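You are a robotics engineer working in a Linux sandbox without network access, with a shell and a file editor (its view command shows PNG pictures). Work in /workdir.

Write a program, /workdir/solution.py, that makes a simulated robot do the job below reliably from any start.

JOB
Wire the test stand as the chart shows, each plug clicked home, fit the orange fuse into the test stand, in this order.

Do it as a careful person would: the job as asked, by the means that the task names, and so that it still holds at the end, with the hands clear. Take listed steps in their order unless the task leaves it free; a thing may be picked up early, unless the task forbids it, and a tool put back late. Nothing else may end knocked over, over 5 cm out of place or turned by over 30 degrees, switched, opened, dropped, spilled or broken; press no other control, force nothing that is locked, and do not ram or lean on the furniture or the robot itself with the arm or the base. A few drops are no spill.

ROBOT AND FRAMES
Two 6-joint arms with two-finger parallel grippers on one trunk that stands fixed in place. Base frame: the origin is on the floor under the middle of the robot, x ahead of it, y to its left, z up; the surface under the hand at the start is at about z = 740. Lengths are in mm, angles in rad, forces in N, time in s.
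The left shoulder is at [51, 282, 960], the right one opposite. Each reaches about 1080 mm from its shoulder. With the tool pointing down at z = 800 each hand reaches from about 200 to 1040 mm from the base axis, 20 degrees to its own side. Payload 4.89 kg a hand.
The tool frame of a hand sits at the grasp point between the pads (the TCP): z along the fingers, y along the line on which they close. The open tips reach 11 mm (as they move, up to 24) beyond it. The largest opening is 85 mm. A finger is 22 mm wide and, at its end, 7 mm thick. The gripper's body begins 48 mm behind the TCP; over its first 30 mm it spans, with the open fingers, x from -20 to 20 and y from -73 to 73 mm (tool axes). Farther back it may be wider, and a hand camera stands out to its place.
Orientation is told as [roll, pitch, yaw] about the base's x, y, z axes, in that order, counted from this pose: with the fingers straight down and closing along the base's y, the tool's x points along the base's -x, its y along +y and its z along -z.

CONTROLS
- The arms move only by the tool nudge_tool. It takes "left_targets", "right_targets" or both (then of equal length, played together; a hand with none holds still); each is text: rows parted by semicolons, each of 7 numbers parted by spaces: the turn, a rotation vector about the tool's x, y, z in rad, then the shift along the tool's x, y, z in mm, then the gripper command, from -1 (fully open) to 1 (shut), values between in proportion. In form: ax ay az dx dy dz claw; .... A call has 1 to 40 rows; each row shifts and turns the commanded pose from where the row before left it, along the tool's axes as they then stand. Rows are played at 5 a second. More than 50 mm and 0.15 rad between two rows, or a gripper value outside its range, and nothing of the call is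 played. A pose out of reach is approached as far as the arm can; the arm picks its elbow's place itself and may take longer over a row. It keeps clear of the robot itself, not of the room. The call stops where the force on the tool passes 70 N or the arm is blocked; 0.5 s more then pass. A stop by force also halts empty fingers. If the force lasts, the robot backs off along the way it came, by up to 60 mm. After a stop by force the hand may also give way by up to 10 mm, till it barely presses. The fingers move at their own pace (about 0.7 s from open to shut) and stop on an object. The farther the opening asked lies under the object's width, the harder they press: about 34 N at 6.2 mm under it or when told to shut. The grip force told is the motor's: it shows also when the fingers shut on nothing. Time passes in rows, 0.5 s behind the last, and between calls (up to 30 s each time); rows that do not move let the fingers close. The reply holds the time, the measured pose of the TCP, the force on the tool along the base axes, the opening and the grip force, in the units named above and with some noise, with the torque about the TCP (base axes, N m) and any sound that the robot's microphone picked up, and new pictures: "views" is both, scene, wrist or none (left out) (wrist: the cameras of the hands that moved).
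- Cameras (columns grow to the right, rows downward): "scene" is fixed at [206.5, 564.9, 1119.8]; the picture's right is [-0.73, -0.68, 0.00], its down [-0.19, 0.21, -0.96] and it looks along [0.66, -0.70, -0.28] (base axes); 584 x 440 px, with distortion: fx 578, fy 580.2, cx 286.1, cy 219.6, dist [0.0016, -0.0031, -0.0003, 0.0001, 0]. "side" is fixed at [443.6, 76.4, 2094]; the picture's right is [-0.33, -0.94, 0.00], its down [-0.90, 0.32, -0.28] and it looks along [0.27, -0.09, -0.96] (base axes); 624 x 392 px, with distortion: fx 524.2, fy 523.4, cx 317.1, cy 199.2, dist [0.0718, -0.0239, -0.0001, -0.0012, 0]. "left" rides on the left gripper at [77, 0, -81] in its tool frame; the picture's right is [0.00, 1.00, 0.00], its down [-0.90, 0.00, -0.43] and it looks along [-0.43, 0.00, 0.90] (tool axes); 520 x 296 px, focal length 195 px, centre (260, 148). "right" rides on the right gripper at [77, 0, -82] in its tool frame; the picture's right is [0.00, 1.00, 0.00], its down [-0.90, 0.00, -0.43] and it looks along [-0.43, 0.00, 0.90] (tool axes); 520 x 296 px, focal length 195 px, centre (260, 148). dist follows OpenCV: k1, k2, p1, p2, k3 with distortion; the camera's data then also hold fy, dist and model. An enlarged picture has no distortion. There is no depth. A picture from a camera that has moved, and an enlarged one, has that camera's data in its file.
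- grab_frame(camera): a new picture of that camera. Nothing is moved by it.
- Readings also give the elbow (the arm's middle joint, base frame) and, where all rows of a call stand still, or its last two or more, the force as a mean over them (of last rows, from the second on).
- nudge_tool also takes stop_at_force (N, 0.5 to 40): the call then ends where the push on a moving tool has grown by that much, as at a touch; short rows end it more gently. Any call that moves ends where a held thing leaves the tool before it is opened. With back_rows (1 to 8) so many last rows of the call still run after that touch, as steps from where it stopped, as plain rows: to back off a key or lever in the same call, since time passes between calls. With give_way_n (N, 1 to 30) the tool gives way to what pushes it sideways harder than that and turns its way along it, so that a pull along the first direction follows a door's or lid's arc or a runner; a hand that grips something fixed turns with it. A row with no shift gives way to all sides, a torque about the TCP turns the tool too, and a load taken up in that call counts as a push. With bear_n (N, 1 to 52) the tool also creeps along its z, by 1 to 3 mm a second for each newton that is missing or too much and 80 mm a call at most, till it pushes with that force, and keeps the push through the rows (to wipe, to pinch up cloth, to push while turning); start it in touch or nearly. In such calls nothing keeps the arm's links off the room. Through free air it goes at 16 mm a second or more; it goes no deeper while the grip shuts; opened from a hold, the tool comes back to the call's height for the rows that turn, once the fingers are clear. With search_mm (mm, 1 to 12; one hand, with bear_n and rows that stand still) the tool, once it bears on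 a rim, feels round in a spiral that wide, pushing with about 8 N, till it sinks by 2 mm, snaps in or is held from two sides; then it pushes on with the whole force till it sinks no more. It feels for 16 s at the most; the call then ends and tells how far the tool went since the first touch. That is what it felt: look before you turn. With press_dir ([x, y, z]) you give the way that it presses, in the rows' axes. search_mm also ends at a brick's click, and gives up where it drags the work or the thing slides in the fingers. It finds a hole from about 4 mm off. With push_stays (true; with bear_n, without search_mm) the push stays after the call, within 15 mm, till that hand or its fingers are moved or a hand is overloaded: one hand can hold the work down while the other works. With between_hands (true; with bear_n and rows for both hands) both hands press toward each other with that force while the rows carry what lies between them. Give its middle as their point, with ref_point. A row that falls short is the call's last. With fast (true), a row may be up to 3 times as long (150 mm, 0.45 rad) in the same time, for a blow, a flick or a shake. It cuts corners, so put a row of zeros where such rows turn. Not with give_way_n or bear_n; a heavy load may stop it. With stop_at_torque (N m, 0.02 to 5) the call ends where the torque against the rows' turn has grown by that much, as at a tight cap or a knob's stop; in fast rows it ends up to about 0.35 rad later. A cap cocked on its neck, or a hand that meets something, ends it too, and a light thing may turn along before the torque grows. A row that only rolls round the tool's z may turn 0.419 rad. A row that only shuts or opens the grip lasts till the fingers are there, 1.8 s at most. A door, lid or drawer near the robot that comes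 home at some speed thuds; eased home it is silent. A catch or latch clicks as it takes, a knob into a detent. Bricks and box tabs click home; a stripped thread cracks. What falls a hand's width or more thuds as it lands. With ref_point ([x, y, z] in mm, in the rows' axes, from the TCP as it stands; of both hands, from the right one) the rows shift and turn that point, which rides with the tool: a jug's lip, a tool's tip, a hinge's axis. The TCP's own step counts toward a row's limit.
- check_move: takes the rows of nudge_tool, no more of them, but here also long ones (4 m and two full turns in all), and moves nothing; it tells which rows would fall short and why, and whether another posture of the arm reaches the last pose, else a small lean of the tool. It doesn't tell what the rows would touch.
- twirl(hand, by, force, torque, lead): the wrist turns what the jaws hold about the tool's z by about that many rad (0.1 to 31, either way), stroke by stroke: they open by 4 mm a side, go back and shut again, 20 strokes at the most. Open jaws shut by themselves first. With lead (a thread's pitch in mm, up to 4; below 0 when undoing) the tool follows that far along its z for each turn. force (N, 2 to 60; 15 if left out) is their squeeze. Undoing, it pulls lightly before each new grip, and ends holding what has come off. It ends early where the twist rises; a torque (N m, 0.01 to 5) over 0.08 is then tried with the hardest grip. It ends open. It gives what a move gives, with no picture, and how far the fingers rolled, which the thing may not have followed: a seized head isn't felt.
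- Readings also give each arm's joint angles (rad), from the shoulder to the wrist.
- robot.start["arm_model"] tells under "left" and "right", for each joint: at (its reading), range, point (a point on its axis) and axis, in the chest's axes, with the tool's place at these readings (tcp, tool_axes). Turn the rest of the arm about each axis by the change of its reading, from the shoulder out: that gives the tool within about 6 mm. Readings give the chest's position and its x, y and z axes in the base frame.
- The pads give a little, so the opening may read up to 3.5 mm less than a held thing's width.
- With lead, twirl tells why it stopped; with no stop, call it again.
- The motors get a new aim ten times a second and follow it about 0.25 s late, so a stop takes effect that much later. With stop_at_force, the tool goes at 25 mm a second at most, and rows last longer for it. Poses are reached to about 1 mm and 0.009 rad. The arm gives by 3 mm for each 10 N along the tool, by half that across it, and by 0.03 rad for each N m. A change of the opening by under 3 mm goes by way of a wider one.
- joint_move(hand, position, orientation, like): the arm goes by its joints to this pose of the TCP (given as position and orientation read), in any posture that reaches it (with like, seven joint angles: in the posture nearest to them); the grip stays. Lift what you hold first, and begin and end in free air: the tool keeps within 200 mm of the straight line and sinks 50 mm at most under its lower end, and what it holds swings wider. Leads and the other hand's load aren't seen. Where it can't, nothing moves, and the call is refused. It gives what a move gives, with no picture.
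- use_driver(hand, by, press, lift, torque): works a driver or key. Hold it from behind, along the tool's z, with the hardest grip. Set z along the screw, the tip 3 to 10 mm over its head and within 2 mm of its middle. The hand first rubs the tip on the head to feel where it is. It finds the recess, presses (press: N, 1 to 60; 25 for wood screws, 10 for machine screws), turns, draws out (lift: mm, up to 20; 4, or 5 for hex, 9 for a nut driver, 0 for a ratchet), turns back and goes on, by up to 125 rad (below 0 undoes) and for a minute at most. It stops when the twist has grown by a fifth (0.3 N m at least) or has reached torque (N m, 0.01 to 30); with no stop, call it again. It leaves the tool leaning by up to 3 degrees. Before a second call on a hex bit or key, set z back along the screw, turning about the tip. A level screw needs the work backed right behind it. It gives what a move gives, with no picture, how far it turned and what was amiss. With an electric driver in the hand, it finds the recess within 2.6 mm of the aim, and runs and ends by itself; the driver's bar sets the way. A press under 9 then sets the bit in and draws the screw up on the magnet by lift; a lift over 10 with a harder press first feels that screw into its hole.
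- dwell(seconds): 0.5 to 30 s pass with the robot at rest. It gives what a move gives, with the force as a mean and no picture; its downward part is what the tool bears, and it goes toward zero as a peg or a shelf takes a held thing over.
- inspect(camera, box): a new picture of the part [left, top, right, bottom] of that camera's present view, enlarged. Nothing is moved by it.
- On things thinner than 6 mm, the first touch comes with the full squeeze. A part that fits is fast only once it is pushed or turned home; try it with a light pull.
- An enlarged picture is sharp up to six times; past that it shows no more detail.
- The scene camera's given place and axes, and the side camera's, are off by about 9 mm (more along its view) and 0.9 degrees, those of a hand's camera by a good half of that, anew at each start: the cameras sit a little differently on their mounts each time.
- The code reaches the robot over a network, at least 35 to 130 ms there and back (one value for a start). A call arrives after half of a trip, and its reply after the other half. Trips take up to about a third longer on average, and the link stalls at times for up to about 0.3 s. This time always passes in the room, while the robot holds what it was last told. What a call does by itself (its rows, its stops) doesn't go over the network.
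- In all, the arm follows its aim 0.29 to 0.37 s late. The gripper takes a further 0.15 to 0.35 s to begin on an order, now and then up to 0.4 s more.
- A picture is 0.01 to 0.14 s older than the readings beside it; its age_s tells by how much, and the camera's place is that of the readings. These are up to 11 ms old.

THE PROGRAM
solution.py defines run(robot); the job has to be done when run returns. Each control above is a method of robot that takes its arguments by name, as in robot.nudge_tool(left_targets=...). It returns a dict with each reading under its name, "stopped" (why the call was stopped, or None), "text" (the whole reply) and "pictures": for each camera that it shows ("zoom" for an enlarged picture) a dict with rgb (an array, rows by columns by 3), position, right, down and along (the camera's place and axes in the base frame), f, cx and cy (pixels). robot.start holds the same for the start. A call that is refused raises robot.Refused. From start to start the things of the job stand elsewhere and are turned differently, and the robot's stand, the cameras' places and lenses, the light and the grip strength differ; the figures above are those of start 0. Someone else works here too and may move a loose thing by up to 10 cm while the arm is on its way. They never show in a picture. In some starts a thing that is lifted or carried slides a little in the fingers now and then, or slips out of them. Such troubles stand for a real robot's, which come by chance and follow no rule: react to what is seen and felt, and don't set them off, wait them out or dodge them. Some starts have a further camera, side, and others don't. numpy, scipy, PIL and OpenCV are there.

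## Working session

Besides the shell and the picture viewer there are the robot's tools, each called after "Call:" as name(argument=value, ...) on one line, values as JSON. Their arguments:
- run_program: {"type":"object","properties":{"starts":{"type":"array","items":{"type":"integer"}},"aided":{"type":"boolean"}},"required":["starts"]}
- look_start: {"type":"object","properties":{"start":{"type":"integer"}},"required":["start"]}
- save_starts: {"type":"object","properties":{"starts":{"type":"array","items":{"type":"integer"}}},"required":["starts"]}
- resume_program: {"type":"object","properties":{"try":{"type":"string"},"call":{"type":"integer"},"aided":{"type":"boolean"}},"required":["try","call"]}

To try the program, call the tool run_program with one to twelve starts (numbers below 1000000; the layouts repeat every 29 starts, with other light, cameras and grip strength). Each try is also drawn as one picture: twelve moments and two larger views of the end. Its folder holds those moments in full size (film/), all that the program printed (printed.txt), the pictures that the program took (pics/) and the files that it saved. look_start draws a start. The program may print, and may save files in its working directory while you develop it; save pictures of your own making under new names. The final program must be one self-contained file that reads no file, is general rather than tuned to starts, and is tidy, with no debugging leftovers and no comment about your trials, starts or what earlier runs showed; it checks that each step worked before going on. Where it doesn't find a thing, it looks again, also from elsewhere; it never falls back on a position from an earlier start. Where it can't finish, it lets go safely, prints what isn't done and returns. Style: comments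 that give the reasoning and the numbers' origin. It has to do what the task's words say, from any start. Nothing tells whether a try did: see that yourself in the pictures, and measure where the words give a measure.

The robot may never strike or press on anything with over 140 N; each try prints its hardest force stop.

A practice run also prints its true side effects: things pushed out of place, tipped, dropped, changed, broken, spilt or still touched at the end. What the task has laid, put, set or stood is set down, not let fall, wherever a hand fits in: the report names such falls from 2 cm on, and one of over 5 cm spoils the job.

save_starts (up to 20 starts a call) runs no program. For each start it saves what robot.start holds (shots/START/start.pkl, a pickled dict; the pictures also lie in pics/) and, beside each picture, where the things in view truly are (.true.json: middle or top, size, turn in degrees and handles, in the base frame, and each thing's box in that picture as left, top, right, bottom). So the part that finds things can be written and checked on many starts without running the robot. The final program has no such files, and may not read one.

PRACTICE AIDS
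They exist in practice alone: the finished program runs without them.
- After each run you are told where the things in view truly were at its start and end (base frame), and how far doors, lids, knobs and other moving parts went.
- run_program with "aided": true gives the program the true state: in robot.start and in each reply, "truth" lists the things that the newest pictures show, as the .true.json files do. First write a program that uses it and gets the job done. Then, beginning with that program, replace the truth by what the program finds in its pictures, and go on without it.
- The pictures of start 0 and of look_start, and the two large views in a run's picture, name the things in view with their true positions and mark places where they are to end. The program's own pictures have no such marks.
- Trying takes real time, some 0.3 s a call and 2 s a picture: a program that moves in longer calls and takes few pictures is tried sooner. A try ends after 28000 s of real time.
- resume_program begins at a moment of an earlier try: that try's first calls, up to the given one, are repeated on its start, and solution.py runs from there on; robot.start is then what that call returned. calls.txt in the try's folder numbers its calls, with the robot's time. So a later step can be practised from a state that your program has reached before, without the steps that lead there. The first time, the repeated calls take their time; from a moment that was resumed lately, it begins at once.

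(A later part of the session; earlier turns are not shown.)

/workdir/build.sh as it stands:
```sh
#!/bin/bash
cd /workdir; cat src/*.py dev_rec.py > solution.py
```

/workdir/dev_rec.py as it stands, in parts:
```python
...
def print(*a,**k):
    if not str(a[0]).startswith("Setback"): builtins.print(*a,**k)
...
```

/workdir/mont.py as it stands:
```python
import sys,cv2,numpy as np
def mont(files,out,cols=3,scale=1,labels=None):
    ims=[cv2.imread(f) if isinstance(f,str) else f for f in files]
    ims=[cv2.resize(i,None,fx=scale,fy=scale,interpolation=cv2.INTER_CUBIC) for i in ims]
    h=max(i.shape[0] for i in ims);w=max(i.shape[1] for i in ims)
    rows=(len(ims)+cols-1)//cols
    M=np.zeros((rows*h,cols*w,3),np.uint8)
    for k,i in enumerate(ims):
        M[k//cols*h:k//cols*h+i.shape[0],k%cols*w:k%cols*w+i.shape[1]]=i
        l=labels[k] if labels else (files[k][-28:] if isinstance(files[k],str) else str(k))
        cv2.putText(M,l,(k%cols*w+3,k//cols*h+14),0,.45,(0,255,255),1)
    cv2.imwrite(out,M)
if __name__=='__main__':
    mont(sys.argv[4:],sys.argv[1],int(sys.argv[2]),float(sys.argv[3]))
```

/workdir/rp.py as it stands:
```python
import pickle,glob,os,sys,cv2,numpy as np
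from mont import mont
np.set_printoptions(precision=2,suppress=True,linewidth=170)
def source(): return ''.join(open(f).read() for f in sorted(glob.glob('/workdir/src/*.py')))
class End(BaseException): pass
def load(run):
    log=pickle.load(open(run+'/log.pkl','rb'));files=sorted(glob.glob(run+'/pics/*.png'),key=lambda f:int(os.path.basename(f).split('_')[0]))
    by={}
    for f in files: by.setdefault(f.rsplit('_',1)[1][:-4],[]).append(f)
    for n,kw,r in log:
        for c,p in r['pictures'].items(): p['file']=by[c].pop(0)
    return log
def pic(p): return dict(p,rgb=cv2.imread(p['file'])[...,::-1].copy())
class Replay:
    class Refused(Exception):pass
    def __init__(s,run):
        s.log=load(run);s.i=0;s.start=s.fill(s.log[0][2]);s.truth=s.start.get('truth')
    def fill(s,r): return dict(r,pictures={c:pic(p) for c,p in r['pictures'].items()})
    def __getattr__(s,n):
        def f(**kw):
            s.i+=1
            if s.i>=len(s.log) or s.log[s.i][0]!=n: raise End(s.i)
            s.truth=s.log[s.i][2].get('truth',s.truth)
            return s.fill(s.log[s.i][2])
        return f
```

```bash
cd /workdir; sed -n 330,660p src/6_job.py
```

```text
            return None
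        debug("aside", hand.name, round(plan.score, 1), tool_angles(plan.grip.tool), plan.grip.tool[:3, 3], round(plan.grip.opening), self.tell(plan.goal))
        tool = np.linalg.inv(frame) @ resting @ plan.grip.tool
        self.take(hand, thing, frame, plan.grip._replace(tool=tool), slack=9)
        self.load = Load(hand, thing, np.linalg.inv(plan.grip.tool), resting)
        return plan.goal

    def rake(self, hand, thing, frame):
        """Draw a thing off the stand's face with shut fingers: behind it, or else on top of it."""
        spot = level(self.yaw, (*frame[:2, 3], self.table + thing.rest_height))
        outward = -55 * self.stand[:3, 0]
        plan = self.plan(hand, thing, spot, raking_grips(thing), [shifted(spot, outward)])
        if plan is None:
            raise Setback(f"the fingers can't get at the {thing.name}")
        tool = spot @ plan.grip.tool
        above = shifted(tool, 15 * UP)
        hand.width = 0
        self.travel(hand, backed_off(above))
        if hand.move(above, step=5, stop_at_force=6):
            on_top = not hand.move(tool, step=2, stop_at_force=3)
            debug("rake", tool_angles(plan.grip.tool), plan.grip.tool[:3, 3], on_top, hand.pose[2, 3] - tool[2, 3])
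            hand.shift(outward - on_top * 4 * GIVE * UP, step=4, stop_at_force=10)
            debug("raked", hand.stopped, hand.force)
        hand.move(backed_off(hand.pose), step=20)

    def let_go(self, hand, opening):
        self.load = None
        hand.grip(opening)
        hand.move(backed_off(hand.pose), step=20)

    def load_pose(self):
        return self.load.hand.pose @ self.load.held

    def bring(self, *frames, **options):
        """Move what is held through these poses. False if stopped on the way."""
        hand, thing, held, _ = self.load
        arrived = hand.move(*(frame @ np.linalg.inv(held) for frame in frames), **options)
        if hand.opening < 5 or "left the tool" in (hand.stopped or ""):
            debug("stopped", hand.stopped, hand.opening, self.tell(self.load_pose()))
            self.last_seen[thing.colour] = self.load_pose()[:3, 3]
            self.let_go(hand, thing.width + LET_GO)
            raise Setback(f"the {thing.name} slipped out of the fingers")
        return arrived

    def carry(self, goal):
        """Lift the load clear and take it over the goal, no higher than the way needs."""
        hand, thing, held, _ = self.load
        start = backed_off(hand.pose, 20) @ held
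        if isinstance(thing, Fuse):
            ends = [self.over(frame, 55) @ np.linalg.inv(held) for frame in (start, goal)]
            tools = ends[:1] + hand.way(*ends, step=20, turn=8)
            heights = [next((height for height in (70, 95, 120, 135)
                             if self.clearance(thing, self.over(tool, height), thing.width) > 20),
                            155) for tool in tools]
            self.bring(start, *(self.over(tool, height) @ held for tool, height
                                in zip(tools, maximum_filter1d(heights, 3))), step=25)
            return
        off_face = shifted(start, self.stand[:3, 0] * min(0, -45 - self.on_stand(start)[0]))
        # A free lead drags with under 1 N; it takes 9 N to pull out a plug or shift the stand.
        if not self.bring(start, self.over(off_face, CARRY), self.over(goal, CARRY), step=10,
                          stop_at_force=4):
            self.caught.add(thing.colour)
            raise Setback(f"the {thing.colour} lead caught on something")

    def set_down(self, goal):
        """Lower the load till it touches, and let go."""
        hand, thing = self.load.hand, self.load.thing
        self.bring(shifted(goal, 20 * UP), step=10)
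        self.bring(shifted(goal, -3 * UP), step=2, stop_at_force=3)
        self.last_seen[thing.colour] = goal[:3, 3]
        self.let_go(hand, thing.width + LET_GO)

    def lay(self, goal):
        """Come down on a slope, so that a cable trails and doesn't buckle up into the hand."""
        run_up = 45 if isinstance(self.load.thing, Plug) else 0
        self.carry(goal @ pose(at=(-run_up, 0, 0)))
        self.set_down(goal)

    def line_up(self):
        """Bring the load to just short of its hole, and true to it."""
        home, pin = self.home(self.load.thing), self.load.thing.pin
        far, near = (home @ pose(at=(-pin - gap, 0, 0)) for gap in (14, 4))
        self.carry(far)
        self.bring(far, step=15)
        debug("far", self.robot.inspect(camera=self.load.hand.name, box=[208, 130, 312, 190]) and self.error(self.load.thing, self.load_pose()))
        # A move ends up to 1 mm off, which is all the play there is; the readings are better.
        for _ in range(4):
            arrived = self.bring(near, step=4, stop_at_force=6, rest=2)
            debug("ready", to_local(home, self.load_pose()[:3, 3]))
            if not arrived or np.linalg.norm(to_local(near, self.load_pose()[:3, 3])[1:]) < 0.35:
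                break

    def push_home(self):
        """Push the load in till it snaps, and let go."""
        hand, thing = self.load.hand, self.load.thing
        home = self.home(thing)
        inward = home[:3, 0]

        def short():
            return -to_local(home, self.load_pose()[:3, 3])[0]

        hand.snapped = False
        # A plug snaps in at about 12 N and the fuse at 17; much more slides the stand.
        for force in (14, 20, 26):
            self.bring(shifted(self.load_pose(), inward * (short() + GIVE * force)), step=1.5,
                       stop_at_force=force)
            debug("pushed", to_local(home, self.load_pose()[:3, 3]), hand.force @ home[:3, :3], hand.snapped)
            if short() > 5 and not hand.snapped:        # it stands on the rim
                self.bring(rest=1, bear_n=13, search_mm=5,
                           press_dir=list(inward @ hand.pose[:3, :3]))
                debug("searched", to_local(home, self.load_pose()[:3, 3]), hand.force @ home[:3, :3], hand.snapped, hand.stopped)
            if hand.snapped or short() > 5:
                break
        if not hand.snapped:
            self.bring(shifted(self.load_pose(), -inward * (thing.pin + 14 - short())), step=5)
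            raise Setback(f"the {thing.name} did not snap home")
        hand.shift(inward * GIVE * min(0, hand.force @ inward))
        self.let_go(hand, thing.width + LET_GO)

    def set_aside(self, thing, rough):
        """Lay the thing where it is free to be gripped for fitting."""
        wanted = FUSE_SPOT
        if isinstance(thing, Plug):
            wanted = (-110, (SOCKETS[thing.socket] + self.on_stand(rough)[1]) / 2, 0)
        places = self.free_places(thing, wanted)
        first = self.nearer_hand(rough[:3, 3])
        for hand in sorted(self.hands, key=lambda hand: hand is not first):
            place = self.take_to_move(hand, thing, rough, places)
            if place is not None:
                return self.lay(place)
        raise Setback(f"the fingers have no room round the {thing.name}")

    def fit_in(self, thing, rough):
        """Fit the thing if it can be gripped for that as it lies, else set it aside; tell which."""
        for hand in self.able_hands(thing, rough):
            self.track_stand(hand, self.on_stand(self.home(thing))[1])
            frame, loose = self.examine(hand, thing, rough)
            plan = self.plan(hand, thing, frame, fitting_grips(thing), [self.home(thing)], loose)
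            if plan and plan.score > -4:
                debug("plan", hand.name, round(plan.score, 1), tool_angles(plan.grip.tool), plan.grip.tool[:3, 3], plan.grip.opening)
                self.take(hand, thing, frame, plan.grip)
                self.line_up()
                self.push_home()
                return True
        self.set_aside(thing, rough)
        return False

    def free_lead(self, plug, found):
        """Draw a lead out from under the stand, while the other hand raises that a little."""
        y = np.mean([self.on_stand(frame)[1] for frame in found])
        hand, helper = self.hands if y > BATTERY[1] + 20 else self.hands[::-1]
        # The helper leans to its own side, as far as it must to reach.
        holds = [tool_pose(to_world(self.stand, BATTERY), self.yaw + 90 * helper.side, -tilt)
                 @ pose(at=(0, 0, -tip_length(72))) for tilt in (20, 28, 36, 44)]
        hold = next((hold for hold in holds if self.spare_reach(helper, hold) > 6), None)
        if hold is None:
            self.caught.discard(plug.colour)
            raise Setback("the battery is out of reach")
        # The plug is laid down well aside of where it is raised, for the cable to trail.
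        places = self.free_places(plug, (-100, y - 150, 0))
        place = self.take_to_move(hand, plug, min(found, key=lambda f: self.on_stand(f)[0]), places)
        if place is None:
            raise Setback(f"the fingers have no room round the {plug.name}")
        self.bring(shifted(self.load_pose(), 30 * UP),
                   level(self.yaw, to_world(self.stand, (-150, y, 45))), step=10, stop_at_force=3)
        self.active, helper.width = helper, WIDEST      # so that the loaded hand is not parked
        try:
            self.travel(helper, shifted(hold, 55 * UP))
            if not helper.move(hold, step=5, stop_at_force=6):
                raise Setback("the fingers met something beside the battery")
            helper.grip(0)
            helper.shift(14 * UP, step=3, rest=2)       # the arm yields: the board rises by 3 mm
            debug("lifted", self.on_stand(helper.pose) - self.on_stand(hold), helper.force, helper.opening)
            freed = self.bring(level(self.yaw, to_world(self.stand, (-190, y, 200))), step=10,
                               stop_at_force=9)
            debug("drawn", self.tell(hand.pose), hand.force, hand.stopped)
        finally:
            if helper.width < WIDEST:
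                helper.move(hold, step=2)
                helper.grip(WIDEST)
            helper.shift(55 * UP)
            self.park()
            self.active = hand
        if not freed:
            raise Setback(f"the {plug.colour} lead is still caught")
        self.caught.discard(plug.colour)
        self.set_down(place)

    def put_load_down(self):
        """After a setback, lay what is still held on the table."""
        _, thing, _, origin = self.load
        if isinstance(thing, Fuse):
            return self.lay(origin)
        goal = origin
        if thing.colour not in self.caught:
            spot = to_world(self.stand, (-100, self.on_stand(self.load_pose())[1], 0))
            goal = lying(thing, spot, self.yaw)
        self.bring(self.over(self.load_pose(), CARRY), self.over(goal, CARRY), step=10,
                   stop_at_force=7)
        self.set_down(goal)

    def sits_home(self, thing):
        """Look at a fitted thing and push it again if it stands out. False if it is gone."""
        home = self.home(thing)
        hand = self.nearer_hand(home[:3, 3])
        away = (-130, 0, 160) if isinstance(thing, Plug) else (-170, 0, 110)
        self.view_from(hand, home[:3, 3], to_world(level(self.yaw), away), self.yaw)
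        view = hand.look(home[:3, 3], 3.5)
        frame, quality = fit(thing, [view], home, (4, 1, 0.1, 0.01, 0.5, 1))
        debug("gap", thing.name, to_local(home, frame[:3, 3]), round(quality, 2), self.error(thing, frame))
        if quality < 0.5:
            # A cable may hide a plug, so only the sight of its open socket counts against it.
            return (isinstance(thing, Plug)
                    and SOCKETS[thing.socket] not in pair_holes(view, self.stand, 5)[0][:, 1])
        if to_local(home, frame[:3, 3])[0] < -5:        # far from the open sockets it errs by 3 mm
            self.filled.pop(thing.socket, None)
            plan = self.plan(hand, thing, frame, fitting_grips(thing), [home])
            if plan is None:
                return False
            self.take(hand, thing, frame, plan.grip)
            self.push_home()
        return True

    # -- The steps; each tells whether it is done --
    def get_bearings(self):
        self.find_stand()
        for hand in self.right, self.left:
            self.calibrate(hand)
        return True

    def clear_fuse(self):
        """Have the fuse lie out of the leads' way, so that none drags it off or buries it."""
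        rough = self.find_fuse()
        x, y, _ = self.on_stand(rough)
        if x < 20 and y < 440:
            self.set_aside(Fuse(), rough)
        return True

    def plug_in(self, colour):
        """Put one more plug of a lead into its socket."""
        free = [name for name in WIRING[colour] if name not in self.filled]
        found = self.find_plugs(colour)[:len(free)]
        if len(found) == 2 and colour not in self.looked_under:
            view = self.survey(np.mean([to_world(frame, (-80, 0, 0)) for frame in found], axis=0))
            self.looked_under.add(colour)
            if runs_under(view, colour, found, self.solids()):
                self.caught.add(colour)
        if colour in self.caught and len(free) == 2:
            self.free_lead(Plug(colour, free[1]), found)
            return False
        self.caught.discard(colour)
        # The left plug goes to the left socket, so that the lead is not twisted. The farther
        # socket comes first, so that its cable doesn't hang over the other plug.
        to_left = np.cross(UP, sum(frame[:3, 0] for frame in found))
        found.sort(key=lambda frame: -frame[:3, 3] @ to_left)
        options = [(Plug(colour, socket), frame) for socket, frame in zip(free, found)]
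        options.sort(key=lambda option: -np.linalg.norm(
            self.home(option[0])[:3, 3] - self.last_seen[colour]))
        debug("options", [(plug.socket, self.tell(frame)) for plug, frame in options])
        plug, rough = options[self.setbacks // 2 % len(options)]
        if not self.fit_in(plug, rough):
            return False
        self.filled[plug.socket] = plug
        self.last_seen[colour] = (rough[:3, 3] + to_world(self.home(plug), (-100, 0, 0))) / 2
        return True

    def check_plugs(self):
        self.track_stand(self.left, 100)
        for plug in list(self.filled.values()):
            if self.sits_home(plug):
                self.filled[plug.socket] = plug
            else:
                self.filled.pop(plug.socket, None)
        return True

    def fit_fuse(self):
        fuse = Fuse()
        self.fuse_in = self.fuse_in or self.fit_in(fuse, self.find_fuse())
        self.fuse_in = self.fuse_in and self.sits_home(fuse)
        return self.fuse_in

    def persist(self, step, *arguments, attempts=ATTEMPTS):
        """Repeat a step, each time from a fresh look, till it is done; tell whether it is."""
        self.setbacks = 0
        for _ in range(attempts):
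            try:
                if self.load:
                    self.put_load_down()
                if step(*arguments):
                    return True
            except (Setback, self.robot.Refused) as setback:
                self.setbacks += 1
                print(f"Setback: {setback}.")
                debug("SETBACK", setback)
        return False

    def open_sockets(self):
        return [name for names in WIRING.values() for name in names if name not in self.filled]

    def do(self):
        if not self.persist(self.get_bearings, attempts=4):
            return
        # A lead that gives trouble is left till the others are out of its way.
        for _ in range(3):
            for colour, sockets in WIRING.items():
                self.fuse_clear = self.fuse_clear or self.persist(self.clear_fuse, attempts=3)
                while set(sockets) - set(self.filled) and self.persist(self.plug_in, colour):
                    pass
            self.persist(self.check_plugs, attempts=3)
            if not self.open_sockets():
                self.persist(self.fit_fuse, attempts=2 * ATTEMPTS)
                return

    def leave(self):
        """Lay down what may still be held, clear the hands away and tell what is not done."""
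        self.persist(lambda: True, attempts=2)
        self.park()
        for name in self.open_sockets():
            print(f"Not done: no plug is in the socket {name}.")
        if not self.fuse_in:
            print("Not done: the orange fuse is not fitted.")


def run(robot):
    job = Job(robot)
    job.do()
    job.leave()
```

```bash
cd /workdir; ./build.sh; python3 -c "import solution"; cp -r src old/src_015; ls runs | tail -5
```

```text
014_start37
014_start4
014_start49
014_start52
014_start54
```

Call:
run_program(starts=[37,54,4,5,7,11,13,14,15,17], aided=true)

```text
start 37: the program ran to its end; ended at 802 s after 383 calls; force stops 0; side effects: none; picture: runs/015_start37/film.png
truly, at the start (base frame, mm): red patch lead middle [828.0, -196.0, 743.0]; red patch plug middle [801.0, -90.0, 746.0], turned 179.0 degrees; red patch plug middle [841.0, -88.0, 746.0], turned 8.0 degrees; blue patch lead middle [811.0, 92.0, 743.0]; blue patch plug middle [792.0, 201.0, 746.0], turned 0.0 degrees; blue patch plug middle [832.0, 201.0, 746.0], turned 179.0 degrees; yellow patch lead middle [788.0, -454.0, 743.0]; yellow patch plug middle [785.0, -346.0, 746.0], turned 149.0 degrees; yellow patch plug middle [824.0, -352.0, 746.0], turned 163.0 degrees; test stand middle [942.0, -141.0, 790.0], turned -92.0 degrees; orange fuse middle [817.0, 170.0, 749.0], turned 28.0 degrees; fuse board middle [916.0, 207.0, 748.0], turned -70.0 degrees
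truly, at the end (base frame, mm): red patch lead middle [771.0, -63.0, 764.0]; red patch plug middle [868.0, -133.0, 782.0], turned -101.0 degrees; red patch plug middle [873.0, 21.0, 782.0], turned 91.0 degrees; blue patch lead middle [814.0, -99.0, 773.0]; blue patch plug middle [872.0, -77.0, 782.0], turned -92.0 degrees; blue patch plug middle [869.0, -175.0, 782.0], turned -93.0 degrees; yellow patch lead middle [760.0, -241.0, 762.0]; yellow patch plug middle [865.0, -217.0, 782.0], turned -79.0 degrees; yellow patch plug middle [863.0, -277.0, 782.0], turned 88.0 degrees; test stand middle [942.0, -141.0, 790.0], turned -92.0 degrees
real 1032 cpu 67

start 54: the program ran to its end; ended at 1405 s after 668 calls; force stops 0; side effects: none; picture: runs/015_start54/film.png
truly, at the start (base frame, mm): red patch lead middle [796.0, -49.0, 743.0]; red patch plug middle [731.0, 42.0, 746.0], turned 26.0 degrees; red patch plug middle [792.0, 62.0, 746.0], turned -166.0 degrees; blue patch lead middle [767.0, 140.0, 744.0]; blue patch plug middle [754.0, 252.0, 746.0], turned -1.0 degrees; blue patch plug middle [794.0, 249.0, 746.0], turned 176.0 degrees; yellow patch lead middle [765.0, -341.0, 743.0]; yellow patch plug middle [762.0, -233.0, 746.0], turned 149.0 degrees; yellow patch plug middle [801.0, -239.0, 746.0], turned 163.0 degrees; test stand middle [904.0, -82.0, 790.0], turned -89.0 degrees; orange fuse middle [814.0, 76.0, 745.0], turned -40.0 degrees; fuse board middle [875.0, 311.0, 748.0], turned -85.0 degrees
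truly, at the end (base frame, mm): red patch lead middle [727.0, -11.0, 765.0]; red patch plug middle [829.0, -77.0, 782.0], turned -93.0 degrees; red patch plug middle [824.0, 76.0, 782.0], turned -97.0 degrees; blue patch lead middle [750.0, -50.0, 777.0]; blue patch plug middle [830.0, -21.0, 782.0], turned 93.0 degrees; blue patch plug middle [832.0, -119.0, 782.0], turned -115.0 degrees; yellow patch lead middle [728.0, -191.0, 762.0]; yellow patch plug middle [831.0, -161.0, 782.0], turned 62.0 degrees; yellow patch plug middle [833.0, -221.0, 782.0], turned 90.0 degrees; test stand middle [903.0, -81.0, 790.0], turned -88.0 degrees
Not done: the orange fuse is not fitted.
real 1687 cpu 218

start 4: the program ran to its end; ended at 720 s after 340 calls; force stops 0; side effects: none; picture: runs/015_start4/film.png
truly, at the start (base frame, mm): red patch lead middle [729.0, -109.0, 743.0]; red patch plug middle [742.0, -1.0, 746.0], turned 158.0 degrees; red patch plug middle [780.0, -13.0, 746.0], turned -13.0 degrees; blue patch lead middle [803.0, 244.0, 743.0]; blue patch plug middle [750.0, 341.0, 746.0], turned 24.0 degrees; blue patch plug middle [788.0, 353.0, 746.0], turned -164.0 degrees; yellow patch lead middle [722.0, -307.0, 743.0]; yellow patch plug middle [748.0, -202.0, 746.0], turned 137.0 degrees; yellow patch plug middle [784.0, -218.0, 746.0], turned 147.0 degrees; test stand middle [901.0, -35.0, 790.0], turned -92.0 degrees; orange fuse middle [741.0, 50.0, 745.0], turned 96.0 degrees
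truly, at the end (base frame, mm): red patch lead middle [731.0, 55.0, 759.0]; red patch plug middle [833.0, 128.0, 782.0], turned -86.0 degrees; red patch plug middle [827.0, -26.0, 782.0], turned 78.0 degrees; blue patch lead middle [783.0, -9.0, 772.0]; blue patch plug middle [831.0, 30.0, 782.0], turned 88.0 degrees; blue patch plug middle [828.0, -68.0, 782.0], turned 100.0 degrees; yellow patch lead middle [718.0, -133.0, 762.0]; yellow patch plug middle [823.0, -110.0, 781.0], turned -35.0 degrees; yellow patch plug middle [821.0, -170.0, 782.0], turned 89.0 degrees; test stand middle [901.0, -35.0, 790.0], turned -92.0 degrees
real 964 cpu 48

start 5: the program ran to its end; ended at 540 s after 269 calls; force stops 0; side effects: none; picture: runs/015_start5/film.png
truly, at the start (base frame, mm): red patch lead middle [696.0, -30.0, 743.0]; red patch plug middle [720.0, 77.0, 746.0], turned 153.0 degrees; red patch plug middle [756.0, 61.0, 746.0], turned -18.0 degrees; blue patch lead middle [730.0, 246.0, 743.0]; blue patch plug middle [776.0, 346.0, 746.0], turned -30.0 degrees; blue patch plug middle [809.0, 323.0, 746.0], turned 143.0 degrees; yellow patch lead middle [781.0, -284.0, 743.0]; yellow patch plug middle [747.0, -181.0, 746.0], turned 165.0 degrees; yellow patch plug middle [786.0, -176.0, 746.0], turned 180.0 degrees; test stand middle [904.0, 8.0, 790.0], turned -95.0 degrees; orange fuse middle [866.0, 383.0, 745.0], turned -124.0 degrees
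truly, at the end (base frame, mm): red patch lead middle [737.0, 106.0, 762.0]; red patch plug middle [844.0, 174.0, 782.0], turned -80.0 degrees; red patch plug middle [831.0, 21.0, 782.0], turned 83.0 degrees; blue patch lead middle [728.0, 36.0, 763.0]; blue patch plug middle [838.0, 76.0, 782.0], turned -94.0 degrees; blue patch plug middle [829.0, -21.0, 782.0], turned -90.0 degrees; yellow patch lead middle [717.0, -81.0, 763.0]; yellow patch plug middle [823.0, -63.0, 782.0], turned -81.0 degrees; yellow patch plug middle [818.0, -123.0, 782.0], turned 85.0 degrees; test stand middle [904.0, 8.0, 790.0], turned -95.0 degrees
real 709 cpu 37

start 7: the program ran to its end; ended at 635 s after 303 calls; force stops 0; side effects: none; picture: runs/015_start7/film.png
truly, at the start (base frame, mm): red patch lead middle [688.0, -206.0, 743.0]; red patch plug middle [736.0, -108.0, 746.0], turned 139.0 degrees; red patch plug middle [768.0, -132.0, 746.0], turned -32.0 degrees; blue patch lead middle [732.0, 17.0, 743.0]; blue patch plug middle [755.0, 125.0, 746.0], turned -17.0 degrees; blue patch plug middle [792.0, 110.0, 746.0], turned 156.0 degrees; yellow patch lead middle [800.0, -461.0, 743.0]; yellow patch plug middle [732.0, -376.0, 746.0], turned -174.0 degrees; yellow patch plug middle [767.0, -357.0, 746.0], turned -160.0 degrees; test stand middle [898.0, -146.0, 790.0], turned -88.0 degrees
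truly, at the end (base frame, mm): red patch lead middle [722.0, -76.0, 761.0]; red patch plug middle [818.0, 11.0, 782.0], turned -82.0 degrees; red patch plug middle [824.0, -142.0, 782.0], turned 88.0 degrees; blue patch lead middle [736.0, -144.0, 770.0]; blue patch plug middle [824.0, -87.0, 782.0], turned 77.0 degrees; blue patch plug middle [827.0, -184.0, 782.0], turned 92.0 degrees; yellow patch lead middle [723.0, -258.0, 762.0]; yellow patch plug middle [827.0, -226.0, 782.0], turned -70.0 degrees; yellow patch plug middle [829.0, -286.0, 782.0], turned 91.0 degrees; test stand middle [898.0, -146.0, 790.0], turned -88.0 degrees
real 799 cpu 43

start 11: the program ran to its end; ended at 687 s after 319 calls; force stops 0; side effects: none; picture: runs/015_start11/film.png
truly, at the start (base frame, mm): red patch lead middle [755.0, -61.0, 743.0]; red patch plug middle [713.0, 39.0, 746.0], turned 26.0 degrees; red patch plug middle [753.0, 47.0, 746.0], turned 180.0 degrees; blue patch lead middle [802.0, 75.0, 743.0]; blue patch plug middle [721.0, 150.0, 746.0], turned -148.0 degrees; blue patch plug middle [753.0, 175.0, 746.0], turned -143.0 degrees; yellow patch lead middle [817.0, -397.0, 743.0]; yellow patch plug middle [762.0, -303.0, 746.0], turned 178.0 degrees; yellow patch plug middle [800.0, -290.0, 746.0], turned -168.0 degrees; test stand middle [916.0, -86.0, 790.0], turned -92.0 degrees; orange fuse middle [763.0, 388.0, 745.0], turned -113.0 degrees; fuse board middle [913.0, 266.0, 748.0], turned -62.0 degrees
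truly, at the end (base frame, mm): red patch lead middle [746.0, -8.0, 770.0]; red patch plug middle [847.0, 76.0, 782.0], turned -91.0 degrees; red patch plug middle [842.0, -78.0, 782.0], turned -83.0 degrees; blue patch lead middle [822.0, -62.0, 774.0]; blue patch plug middle [846.0, -22.0, 782.0], turned 91.0 degrees; blue patch plug middle [843.0, -120.0, 782.0], turned 83.0 degrees; yellow patch lead middle [734.0, -186.0, 763.0]; yellow patch plug middle [839.0, -162.0, 782.0], turned 81.0 degrees; yellow patch plug middle [837.0, -222.0, 782.0], turned 87.0 degrees; test stand middle [916.0, -86.0, 790.0], turned -92.0 degrees
real 888 cpu 43

start 13: the program ran to its end; ended at 653 s after 313 calls; force stops 0; side effects: none; picture: runs/015_start13/film.png
truly, at the start (base frame, mm): red patch lead middle [729.0, -229.0, 743.0]; red patch plug middle [740.0, -121.0, 746.0], turned 158.0 degrees; red patch plug middle [778.0, -132.0, 746.0], turned -11.0 degrees; blue patch lead middle [758.0, 141.0, 743.0]; blue patch plug middle [728.0, 247.0, 746.0], turned 11.0 degrees; blue patch plug middle [768.0, 251.0, 746.0], turned -177.0 degrees; yellow patch lead middle [704.0, -386.0, 743.0]; yellow patch plug middle [715.0, -278.0, 746.0], turned 146.0 degrees; yellow patch plug middle [754.0, -289.0, 746.0], turned 157.0 degrees; test stand middle [885.0, -106.0, 790.0], turned -89.0 degrees; orange fuse middle [676.0, 241.0, 745.0], turned 135.0 degrees
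truly, at the end (base frame, mm): red patch lead middle [710.0, -35.0, 762.0]; red patch plug middle [808.0, 52.0, 782.0], turned 40.0 degrees; red patch plug middle [811.0, -101.0, 782.0], turned 88.0 degrees; blue patch lead middle [748.0, -77.0, 770.0]; blue patch plug middle [812.0, -45.0, 782.0], turned 87.0 degrees; blue patch plug middle [814.0, -143.0, 782.0], turned 93.0 degrees; yellow patch lead middle [709.0, -223.0, 763.0]; yellow patch plug middle [813.0, -185.0, 782.0], turned -87.0 degrees; yellow patch plug middle [814.0, -245.0, 782.0], turned -85.0 degrees; test stand middle [885.0, -106.0, 790.0], turned -89.0 degrees
real 873 cpu 46

start 14: the program ran to its end; ended at 4237 s after 2123 calls; force stops 0; side effects: none; picture: runs/015_start14/film.png
truly, at the start (base frame, mm): red patch lead middle [717.0, -145.0, 743.0]; red patch plug middle [727.0, -36.0, 746.0], turned 160.0 degrees; red patch plug middle [766.0, -47.0, 746.0], turned -11.0 degrees; blue patch lead middle [779.0, 210.0, 743.0]; blue patch plug middle [774.0, 321.0, 746.0], turned -2.0 degrees; blue patch plug middle [813.0, 316.0, 746.0], turned 170.0 degrees; yellow patch lead middle [757.0, -364.0, 743.0]; yellow patch plug middle [729.0, -259.0, 746.0], turned 166.0 degrees; yellow patch plug middle [769.0, -256.0, 746.0], turned 176.0 degrees; test stand middle [908.0, -96.0, 790.0], turned -93.0 degrees; orange fuse middle [632.0, 290.0, 745.0], turned -73.0 degrees
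truly, at the end (base frame, mm): red patch lead middle [738.0, -4.0, 762.0]; red patch plug middle [843.0, 68.0, 782.0], turned -82.0 degrees; red patch plug middle [834.0, -86.0, 782.0], turned 85.0 degrees; blue patch lead middle [731.0, -72.0, 762.0]; blue patch plug middle [839.0, -30.0, 782.0], turned -93.0 degrees; blue patch plug middle [833.0, -128.0, 782.0], turned -92.0 degrees; yellow patch lead middle [723.0, -191.0, 763.0]; yellow patch plug middle [829.0, -170.0, 782.0], turned -9.0 degrees; yellow patch plug middle [825.0, -230.0, 782.0], turned 87.0 degrees; test stand middle [908.0, -96.0, 790.0], turned -93.0 degrees; orange fuse middle [632.0, 290.0, 745.0], turned -73.0 degrees
truly, parts that move: door turns from 0 (shut) to 100 (open) degrees: 0 at the start, 0 to 0 on the way, 0 at the end
Not done: the orange fuse is not fitted.
real 4492 cpu 213

start 15: the program ran to its end; ended at 575 s after 276 calls; force stops 0; side effects: none; picture: runs/015_start15/film.png
truly, at the start (base frame, mm): red patch lead middle [800.0, -145.0, 743.0]; red patch plug middle [766.0, -41.0, 746.0], turned -177.0 degrees; red patch plug middle [806.0, -36.0, 746.0], turned 12.0 degrees; blue patch lead middle [730.0, 218.0, 743.0]; blue patch plug middle [723.0, 329.0, 746.0], turned -1.0 degrees; blue patch plug middle [763.0, 324.0, 746.0], turned 171.0 degrees; yellow patch lead middle [840.0, -373.0, 743.0]; yellow patch plug middle [765.0, -294.0, 746.0], turned -170.0 degrees; yellow patch plug middle [799.0, -272.0, 746.0], turned -155.0 degrees; test stand middle [913.0, -59.0, 790.0], turned -91.0 degrees; orange fuse middle [817.0, 307.0, 745.0], turned -17.0 degrees
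truly, at the end (base frame, mm): red patch lead middle [739.0, 27.0, 762.0]; red patch plug middle [841.0, 102.0, 782.0], turned -94.0 degrees; red patch plug middle [839.0, -52.0, 782.0], turned 87.0 degrees; blue patch lead middle [735.0, -44.0, 762.0]; blue patch plug middle [842.0, 4.0, 782.0], turned -85.0 degrees; blue patch plug middle [840.0, -94.0, 782.0], turned -79.0 degrees; yellow patch lead middle [732.0, -161.0, 763.0]; yellow patch plug middle [837.0, -136.0, 782.0], turned 124.0 degrees; yellow patch plug middle [836.0, -196.0, 782.0], turned 88.0 degrees; test stand middle [913.0, -59.0, 790.0], turned -91.0 degrees
real 745 cpu 38

start 17: the program ran to its end; ended at 548 s after 269 calls; force stops 0; side effects: none; picture: runs/015_start17/film.png
truly, at the start (base frame, mm): red patch lead middle [755.0, -213.0, 744.0]; red patch plug middle [715.0, -111.0, 746.0], turned -170.0 degrees; red patch plug middle [754.0, -103.0, 746.0], turned -169.0 degrees; blue patch lead middle [743.0, 133.0, 743.0]; blue patch plug middle [727.0, 243.0, 746.0], turned 4.0 degrees; blue patch plug middle [767.0, 241.0, 746.0], turned 176.0 degrees; yellow patch lead middle [734.0, -393.0, 743.0]; yellow patch plug middle [733.0, -284.0, 746.0], turned -14.0 degrees; yellow patch plug middle [803.0, -300.0, 746.0], turned 154.0 degrees; test stand middle [890.0, -121.0, 790.0], turned -89.0 degrees; orange fuse middle [723.0, 299.0, 745.0], turned 128.0 degrees
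truly, at the end (base frame, mm): red patch lead middle [714.0, -43.0, 762.0]; red patch plug middle [813.0, 37.0, 782.0], turned 81.0 degrees; red patch plug middle [815.0, -116.0, 782.0], turned 86.0 degrees; blue patch lead middle [736.0, -88.0, 773.0]; blue patch plug middle [817.0, -60.0, 782.0], turned -88.0 degrees; blue patch plug middle [818.0, -158.0, 782.0], turned -96.0 degrees; yellow patch lead middle [712.0, -229.0, 762.0]; yellow patch plug middle [816.0, -200.0, 782.0], turned -47.0 degrees; yellow patch plug middle [817.0, -260.0, 782.0], turned 90.0 degrees; test stand middle [890.0, -121.0, 790.0], turned -89.0 degrees
real 688 cpu 38
```

```bash
cd /workdir; for s in 37 54 4 5 7 11 13 14 15 17; do echo "== $s"; grep -c . runs/015_start$s/debug.txt; grep SETBACK runs/015_start$s/debug.txt | sort | uniq -c; grep "gap orange" runs/015_start$s/debug.txt; done
```

```text
== 37
134
      1 SETBACK the fingers did not close on the orange fuse alone
      1 SETBACK the red plug had to be drawn off the stand first
gap orange fuse [ 0.13 -0.89  0.  ] 1.0 [0.2 1.4 0.6]
== 54
170
     19 SETBACK the fingers can't get at the orange fuse
      3 SETBACK the fingers did not close on the orange fuse alone
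      1 SETBACK the orange fuse was not seen clearly
== 4
122
      1 SETBACK the blue plug did not snap home
gap orange fuse [-0.57 -0.46 -0.  ] 1.0 [ 0.9  1.  -0.2]
== 5
96
gap orange fuse [-0.18  0.77  0.  ] 1.0 [ 0.5 -1.4  0.5]
== 7
111
      2 SETBACK the fingers met something beside the blue plug
gap orange fuse [-0.2   0.32  0.  ] 0.99 [-0.8  0.1  0.4]
== 11
121
      1 SETBACK the blue plug did not snap home
gap orange fuse [ 0.12 -0.29  0.  ] 1.0 [-0.6  0.8  0.6]
== 13
110
gap orange fuse [-0.34  0.07  0.  ] 1.0 [0.  1.1 0.9]
== 14
101
      4 SETBACK the right arm was stopped: stopped in row 7 (right hand): the arm was blocked; the commanded pose is now the measured one
      2 SETBACK the right arm was stopped: stopped in row 8 (right hand): the arm was blocked (forearm on something outside); the commanded pose is now the measured one
     10 SETBACK the right arm was stopped: stopped in row 8 (right hand): the arm was blocked; the commanded pose is now the measured one
      7 SETBACK the right arm was stopped: stopped in row 9 (right hand): the arm was blocked; the commanded pose is now the measured one
== 15
101
gap orange fuse [-0.53  0.51  0.  ] 1.0 [ 0.2 -1.   0.8]
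== 17
94
gap orange fuse [0.03 0.19 0.  ] 1.0 [0.5 1.3 0.4]
```

View /workdir/runs/015_start14/film.png

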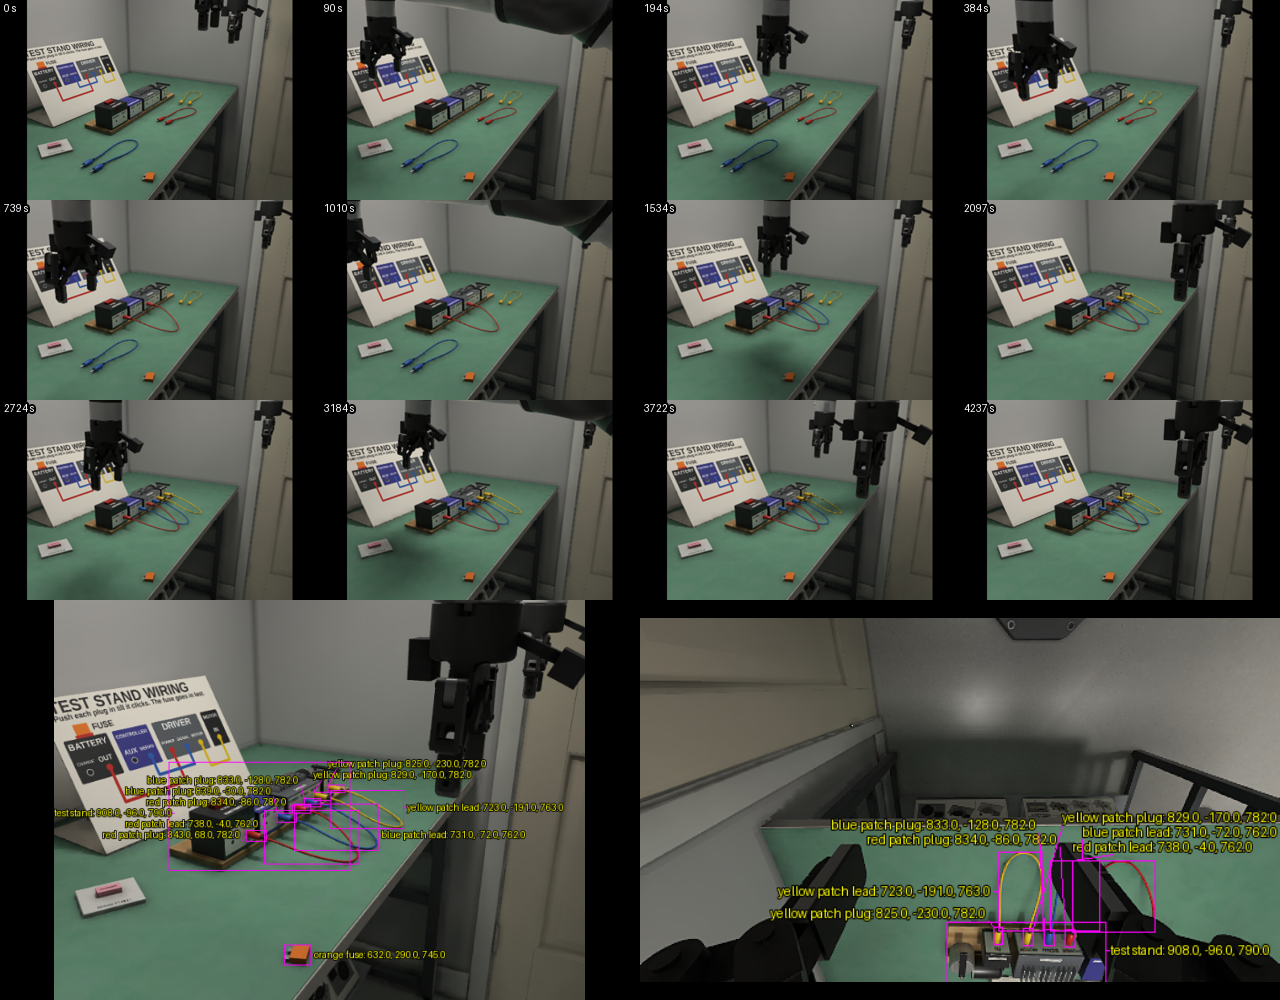

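```bash
cd /workdir; cat cl.py; python3 cl.py 015_start14 28 75 | cut -c1-220
```

```text
from rp import *
log=load(sys.argv[1])
for i,(n,kw,r) in enumerate(log):
    if int(sys.argv[2])<=i<=int(sys.argv[3]) and n!='inspect' and 'left_position' in r:
        h='left' if 'left_targets' in kw else 'right'
        print(i,r.get('time_s'),h[0],r[h+'_position'],np.degrees(r[h+'_orientation']).round(),r[h+'_opening'],r[h+'_ft_force'],{k:v for k,v in kw.items() if 'targets' not in k},(r['stopped'] or '')[:25],[l for l in r['text'].splitlines() if l.startswith('heard')] or '')Traceback (most recent call last):
  File "/workdir/cl.py", line 2, in <module>
    log=load(sys.argv[1])
  File "/workdir/rp.py", line 7, in load
    log=pickle.load(open(run+'/log.pkl','rb'));files=sorted(glob.glob(run+'/pics/*.png'),key=lambda f:int(os.path.basename(f).split('_')[0]))
                    ~~~~^^^^^^^^^^^^^^^^^^^^^
FileNotFoundError: [Errno 2] No such file or directory: '015_start14/log.pkl'
```

```bash
cd /workdir; cat rp.py zs.py; python3 cl.py runs/015_start14 28 75 | cut -c1-220
```

```text
import pickle,glob,os,sys,cv2,numpy as np
from mont import mont
np.set_printoptions(precision=2,suppress=True,linewidth=170)
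def source(): return ''.join(open(f).read() for f in sorted(glob.glob('/workdir/src/*.py')))
class End(BaseException): pass
def load(run):
    log=pickle.load(open(run+'/log.pkl','rb'));files=sorted(glob.glob(run+'/pics/*.png'),key=lambda f:int(os.path.basename(f).split('_')[0]))
    by={}
    for f in files: by.setdefault(f.rsplit('_',1)[1][:-4],[]).append(f)
    for n,kw,r in log:
        for c,p in r['pictures'].items(): p['file']=by[c].pop(0)
    return log
def pic(p): return dict(p,rgb=cv2.imread(p['file'])[...,::-1].copy())
class Replay:
    class Refused(Exception):pass
    def __init__(s,run):
        s.log=load(run);s.i=0;s.start=s.fill(s.log[0][2]);s.truth=s.start.get('truth')
    def fill(s,r): return dict(r,pictures={c:pic(p) for c,p in r['pictures'].items()})
    def __getattr__(s,n):
        def f(**kw):
            s.i+=1
            if s.i>=len(s.log) or s.log[s.i][0]!=n: raise End(s.i)
            s.truth=s.log[s.i][2].get('truth',s.truth)
            return s.fill(s.log[s.i][2])
        return f
from rp import *
# zs.py RUN from to [minzoom maxzoom] : montage of the zoom pictures between two calls
log=load(sys.argv[1]);lo,hi=(float(sys.argv[4]),float(sys.argv[5])) if len(sys.argv)>4 else (0,99)
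ims=[];lab=[]
for i,(n,kw,r) in enumerate(log):
    if n in('inspect','grab_frame') and int(sys.argv[2])<=i<=int(sys.argv[3]):
        p=list(r['pictures'].values())[0];z=p['f']/195
        if lo<=z<=hi: ims.append(cv2.resize(cv2.convertScaleAbs(cv2.imread(p['file']),alpha=1.25),(520,296)));lab.append(f"{i} {kw['camera'][0]} t{r.get('time_s',0):.0f}")
mont(ims,'v/m.png',3 if len(ims)<10 else 4,1 if len(ims)<7 else .8,lab);print(len(ims))
29 61.1 l [758.2, 162.9, 982.0] [ 0. -2. -0.] 85.2 [-0.5, 0.3, 0.0] {}  
31 63.8 l [752.6, 271.4, 978.6] [ 0. -3. -0.] 85.2 [-0.1, -0.8, 0.2] {}  
33 67.7 l [451.7, 300.6, 1022.8] [-0.  0.  0.] 85.2 [-0.3, 0.0, 0.2] {}  
34 71.6 r [736.3, -166.2, 980.4] [-0. -2. -0.] 85.0 [0.5, -0.4, -0.4] {}  
36 74.3 r [734.5, -55.2, 981.3] [-0. -2. -0.] 85.0 [0.1, 1.1, -0.3] {}  
38 79.1 r [721.2, -465.6, 977.0] [ 0. -3.  0.] 85.0 [-0.3, 0.3, -0.8] {}  
40 81.8 r [717.6, -356.1, 981.6] [ 0. -3.  0.] 85.0 [-0.3, 0.3, 0.4] {}  
42 84.8 r [447.9, -300.2, 1020.3] [-0.  0.  0.] 85.0 [-0.1, 0.2, -0.1] {}  
43 90.3 l [919.1, 253.2, 981.8] [ 0. -3.  0.] 85.2 [-0.2, 0.1, 0.3] {}  
45 93.1 l [923.3, 360.4, 982.3] [ 0. -3.  0.] 85.2 [-0.1, 0.1, -0.1] {}  
47 96.3 l [770.0, 384.1, 980.0] [ 0. -2. -0.] 85.2 [-0.4, -0.4, -0.4] {}  
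49 99.1 l [764.2, 490.8, 981.4] [ 0. -3.  0.] 85.2 [-0.1, -0.2, 0.2] {}  
51 104.4 l [846.9, -22.1, 1001.2] [ -0. -13.   0.] 85.2 [-0.3, -0.5, 0.6] {}  
53 107.0 l [875.2, 60.8, 990.4] [ 0. -9. -0.] 85.2 [-0.1, 0.0, 0.8] {}  
55 112.1 l [453.0, 297.0, 1018.2] [-0.  0. -0.] 85.2 [-0.5, 0.1, -0.3] {}  
56 116.7 r [879.3, -473.3, 979.7] [ 0. -2.  0.] 85.0 [-0.2, -0.3, -0.4] {}  
58 119.5 r [876.3, -366.3, 984.4] [ 0. -3.  0.] 85.0 [0.7, -0.3, 0.0] {}  
60 123.3 r [446.1, -297.6, 1012.9] [-0. -1.  0.] 85.0 [0.8, 0.2, -0.7] {}  
61 127.0 l [756.4, 282.3, 982.2] [ 0. -2.  0.] 85.2 [0.1, 0.0, 0.1] {}  
63 129.6 l [754.0, 385.0, 984.3] [ 0. -2.  0.] 85.2 [0.3, -0.1, -0.1] {}  
65 132.9 l [451.0, 302.3, 1017.9] [ 0. -0.  0.] 85.2 [0.5, 0.7, 0.6] {}  
66 137.0 r [737.8, -47.0, 979.9] [ 0. -2.  0.] 85.0 [0.6, -0.5, 0.1] {}  
68 139.5 r [738.2, 54.2, 985.2] [ 0. -2. -0.] 85.0 [-0.5, 0.6, -0.3] {}  
70 144.3 r [718.0, -343.7, 979.7] [ 0. -3.  0.] 85.0 [-0.5, 0.8, -0.1] {}  
72 146.9 r [717.5, -244.6, 981.1] [ 0. -3.  0.] 85.0 [-1.1, -0.2, 0.0] {}  
74 149.7 r [450.5, -302.9, 1021.3] [0. 0. 0.] 85.0 [-0.4, 0.9, 1.0] {}  
75 154.4 l [919.5, 370.2, 980.5] [ 0. -2.  0.] 85.2 [-0.6, -0.2, 0.0] {}  
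```

```bash
cd /workdir; python3 cl.py runs/015_start14 75 130 | cut -c1-220 | grep -n "stopped" ; python3 - <<'E'
from rp import *
log=load('runs/015_start14')
k=0
for i,(n,kw,r) in enumerate(log):
    if r.get('stopped') and 'blocked' in r['stopped']:
        k+=1
        if k<4 or 'forearm' in r['stopped']: print(i,r['right_position'],np.degrees(r['right_orientation']).round(),r['right_elbow'],r['right_joint angles'],r['right_ft_force'],r['stopped'][:90])
print(log[0][2]['chest position'], log[0][2]['arm_model']['right'])
E
python3 zs.py runs/015_start14 28 34
```

```text
17:104 210.8 r [668.6, -494.8, 995.8] [  0. -10.   0.] 85.0 [0.7, -0.9, 0.3] {} stopped in row 8 (right h 
104 [668.6, -494.8, 995.8] [  0. -10.   0.] [153.6, -448.1, 1375.7] [-0.37, 0.232, 0.0, 1.745, 2.136, 1.506, -0.368] [0.7, -0.9, 0.3] stopped in row 8 (right hand): the arm was blocked; the commanded pose is now the measured
199 [703.7, -500.5, 1018.3] [ -0. -24.   0.] [145.7, -447.8, 1373.5] [-0.393, 0.216, 0.0, 1.813, 2.417, 1.415, -0.365] [-0.5, 0.7, 1.0] stopped in row 8 (right hand): the arm was blocked (forearm on something outside); the com
276 [699.2, -487.6, 985.0] [-0. -5.  0.] [195.8, -458.9, 1357.5] [-0.325, 0.344, 0.0, 1.597, 2.019, 1.548, -0.325] [0.1, -0.2, -0.7] stopped in row 9 (right hand): the arm was blocked; the commanded pose is now the measured
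1262 [678.0, -490.0, 991.7] [ 0. -8.  0.] [166.8, -451.9, 1371.0] [-0.351, 0.265, 0.0, 1.705, 2.108, 1.52, -0.351] [-0.6, -2.4, 0.6] stopped in row 8 (right hand): the arm was blocked (forearm on something outside); the com
[-0.1, -0.0, 960.0] {'at': [0.00716, 0.07802, 0.0, 1.7764, 1.85441, 1.5708, 0.00716], 'range': [[-2.96706, 2.96706], [-1.65806, 1.95477], [0.0, 0.0], [0.03491, 2.86234], [-1.15192, 4.76475], [-2.96706, 2.96706], [-3.05433, 3.05433]], 'point': [[60.0, -420.0, 0.0], [59.0, -282.0, 0.0], [59.0, -282.0, 0.0], [93.1, -412.8, 423.7], [469.4, -410.1, 314.0], [468.5, -283.1, 314.0], [568.5, -282.4, 214.0]], 'axis': [[0.0, 0.0, 1.0], [-0.0072, 1.0, 0.0], [0.0, 0.0, 0.0], [-0.0072, 1.0, 0.0], [0.0072, -1.0, 0.0], [-1.0, -0.0072, 0.0], [0.0, -0.0001, -1.0]], 'slides': [False, False, False, False, False, False, False], 'tcp': [568.5, -282.4, 72.0], 'tool_axes': [[-1.0, 0.0, 0.0], [0.0, 1.0, -0.0001], [0.0, -0.0001, -1.0]]}
3
```

View /workdir/v/m.png

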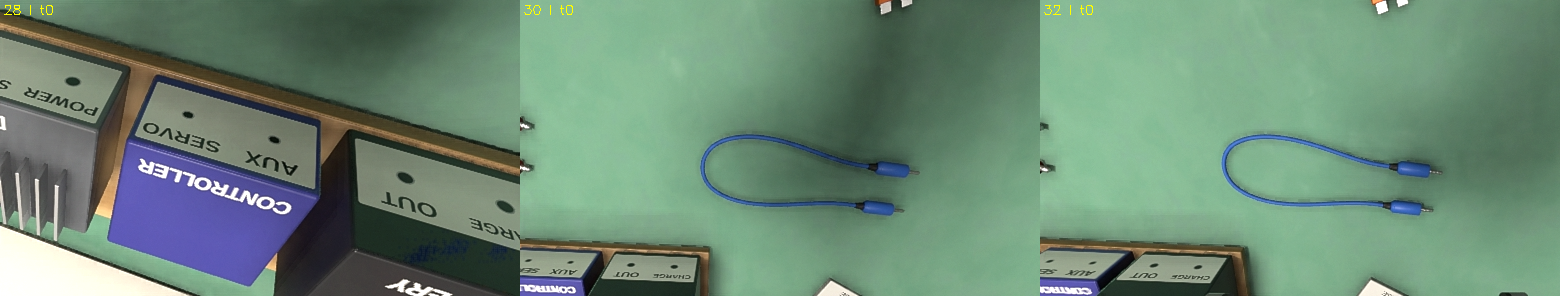

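```bash
cd /workdir; cat stats.py | head -30; ls shots | tr '\n' ' '; ls shots/0 shots/0/pics; python3 - <<'E'
import json,glob,numpy as np
for s in range(29):
    T={}
    for f in glob.glob(f'shots/{s}/pics/*.true.json')+glob.glob(f'shots/{s}/*.true.json'):
        d=json.load(open(f)); d=d if isinstance(d,list) else d.get('things',d)
        for t in d:
            T[(t['name'],tuple(np.round(t.get('centre',t.get('middle',t.get('top'))))))]=t
    st=[t for t in T.values() if t['name']=='test stand'][0]
    yaw=np.radians(st['yaw_deg']+90) if 'yaw_deg' in st else None
    if yaw is None: print(st);break
    R=np.array([[np.cos(yaw),-np.sin(yaw)],[np.sin(yaw),np.cos(yaw)]]);o=np.array(st['centre'][:2])-R@[60,0]
    f=[(np.array(t['centre'][:2])-o)@R for t in T.values() if t['name']=='orange fuse']
    p=np.array([(np.array(t['centre'][:2])-o)@R for t in T.values() if 'plug' in t['name']])
    print(s,o.round(),round(np.degrees(yaw)),'fuse',np.round(f),'plugs',p.min(0).round(),p.max(0).round(),sorted({t['name'] for t in T.values()}-{'test stand','orange fuse','fuse board'}-{c+' patch '+k for c in('red','blue','yellow') for k in('lead','plug')}))
E
```

```text
import json,pickle,glob
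for s in range(29):
    th={}
    seen=[]
    for f in glob.glob(f'shots/{s}/pics/*.true.json'):
        for t in json.load(open(f))['things']:
            k=(t['name'],tuple(t['centre']))
            if k not in th: th[k]=t
    d=pickle.load(open(f'shots/{s}/start.pkl','rb'))
    print('---',s,list(d['pictures']),d['left_position'],d['left_orientation'],d['right_position'],d['chest position'])
    for k,t in sorted(th.items()):
        if t['name'] in('test stand','orange fuse','fuse board'): print('  ',t['name'],t['centre'],t['size'],t['yaw'],t['tilt'],t['foot_top_z'])
    print('  ',[(t['name'][0],[int(c) for c in t['centre']]) for k,t in sorted(th.items()) if 'plug' in t['name']])
    print('  ',set(k[0] for k in th)-{'test stand','orange fuse','fuse board'}-{c+' patch '+p for c in('red','blue','yellow') for p in('plug','lead')})
0 1 10 11 12 13 14 15 16 17 18 19 2 20 21 22 23 24 25 26 27 28 3 4 5 6 7 8 9 shots/0:
pics
start.pkl

shots/0/pics:
000_left.json
000_left.png
000_left.true.json
000_right.json
000_right.png
000_right.true.json
000_scene.json
000_scene.png
000_scene.true.json
000_side.json
000_side.png
000_side.true.json
{'name': 'test stand', 'centre': [916.0, -76.0, 790.0], 'size': [470.0, 124.0, 100.0], 'yaw': -90.0, 'tilt': 0, 'foot_top_z': [740.0, 840.0], 'box': [43, 186, 230, 233]}
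```

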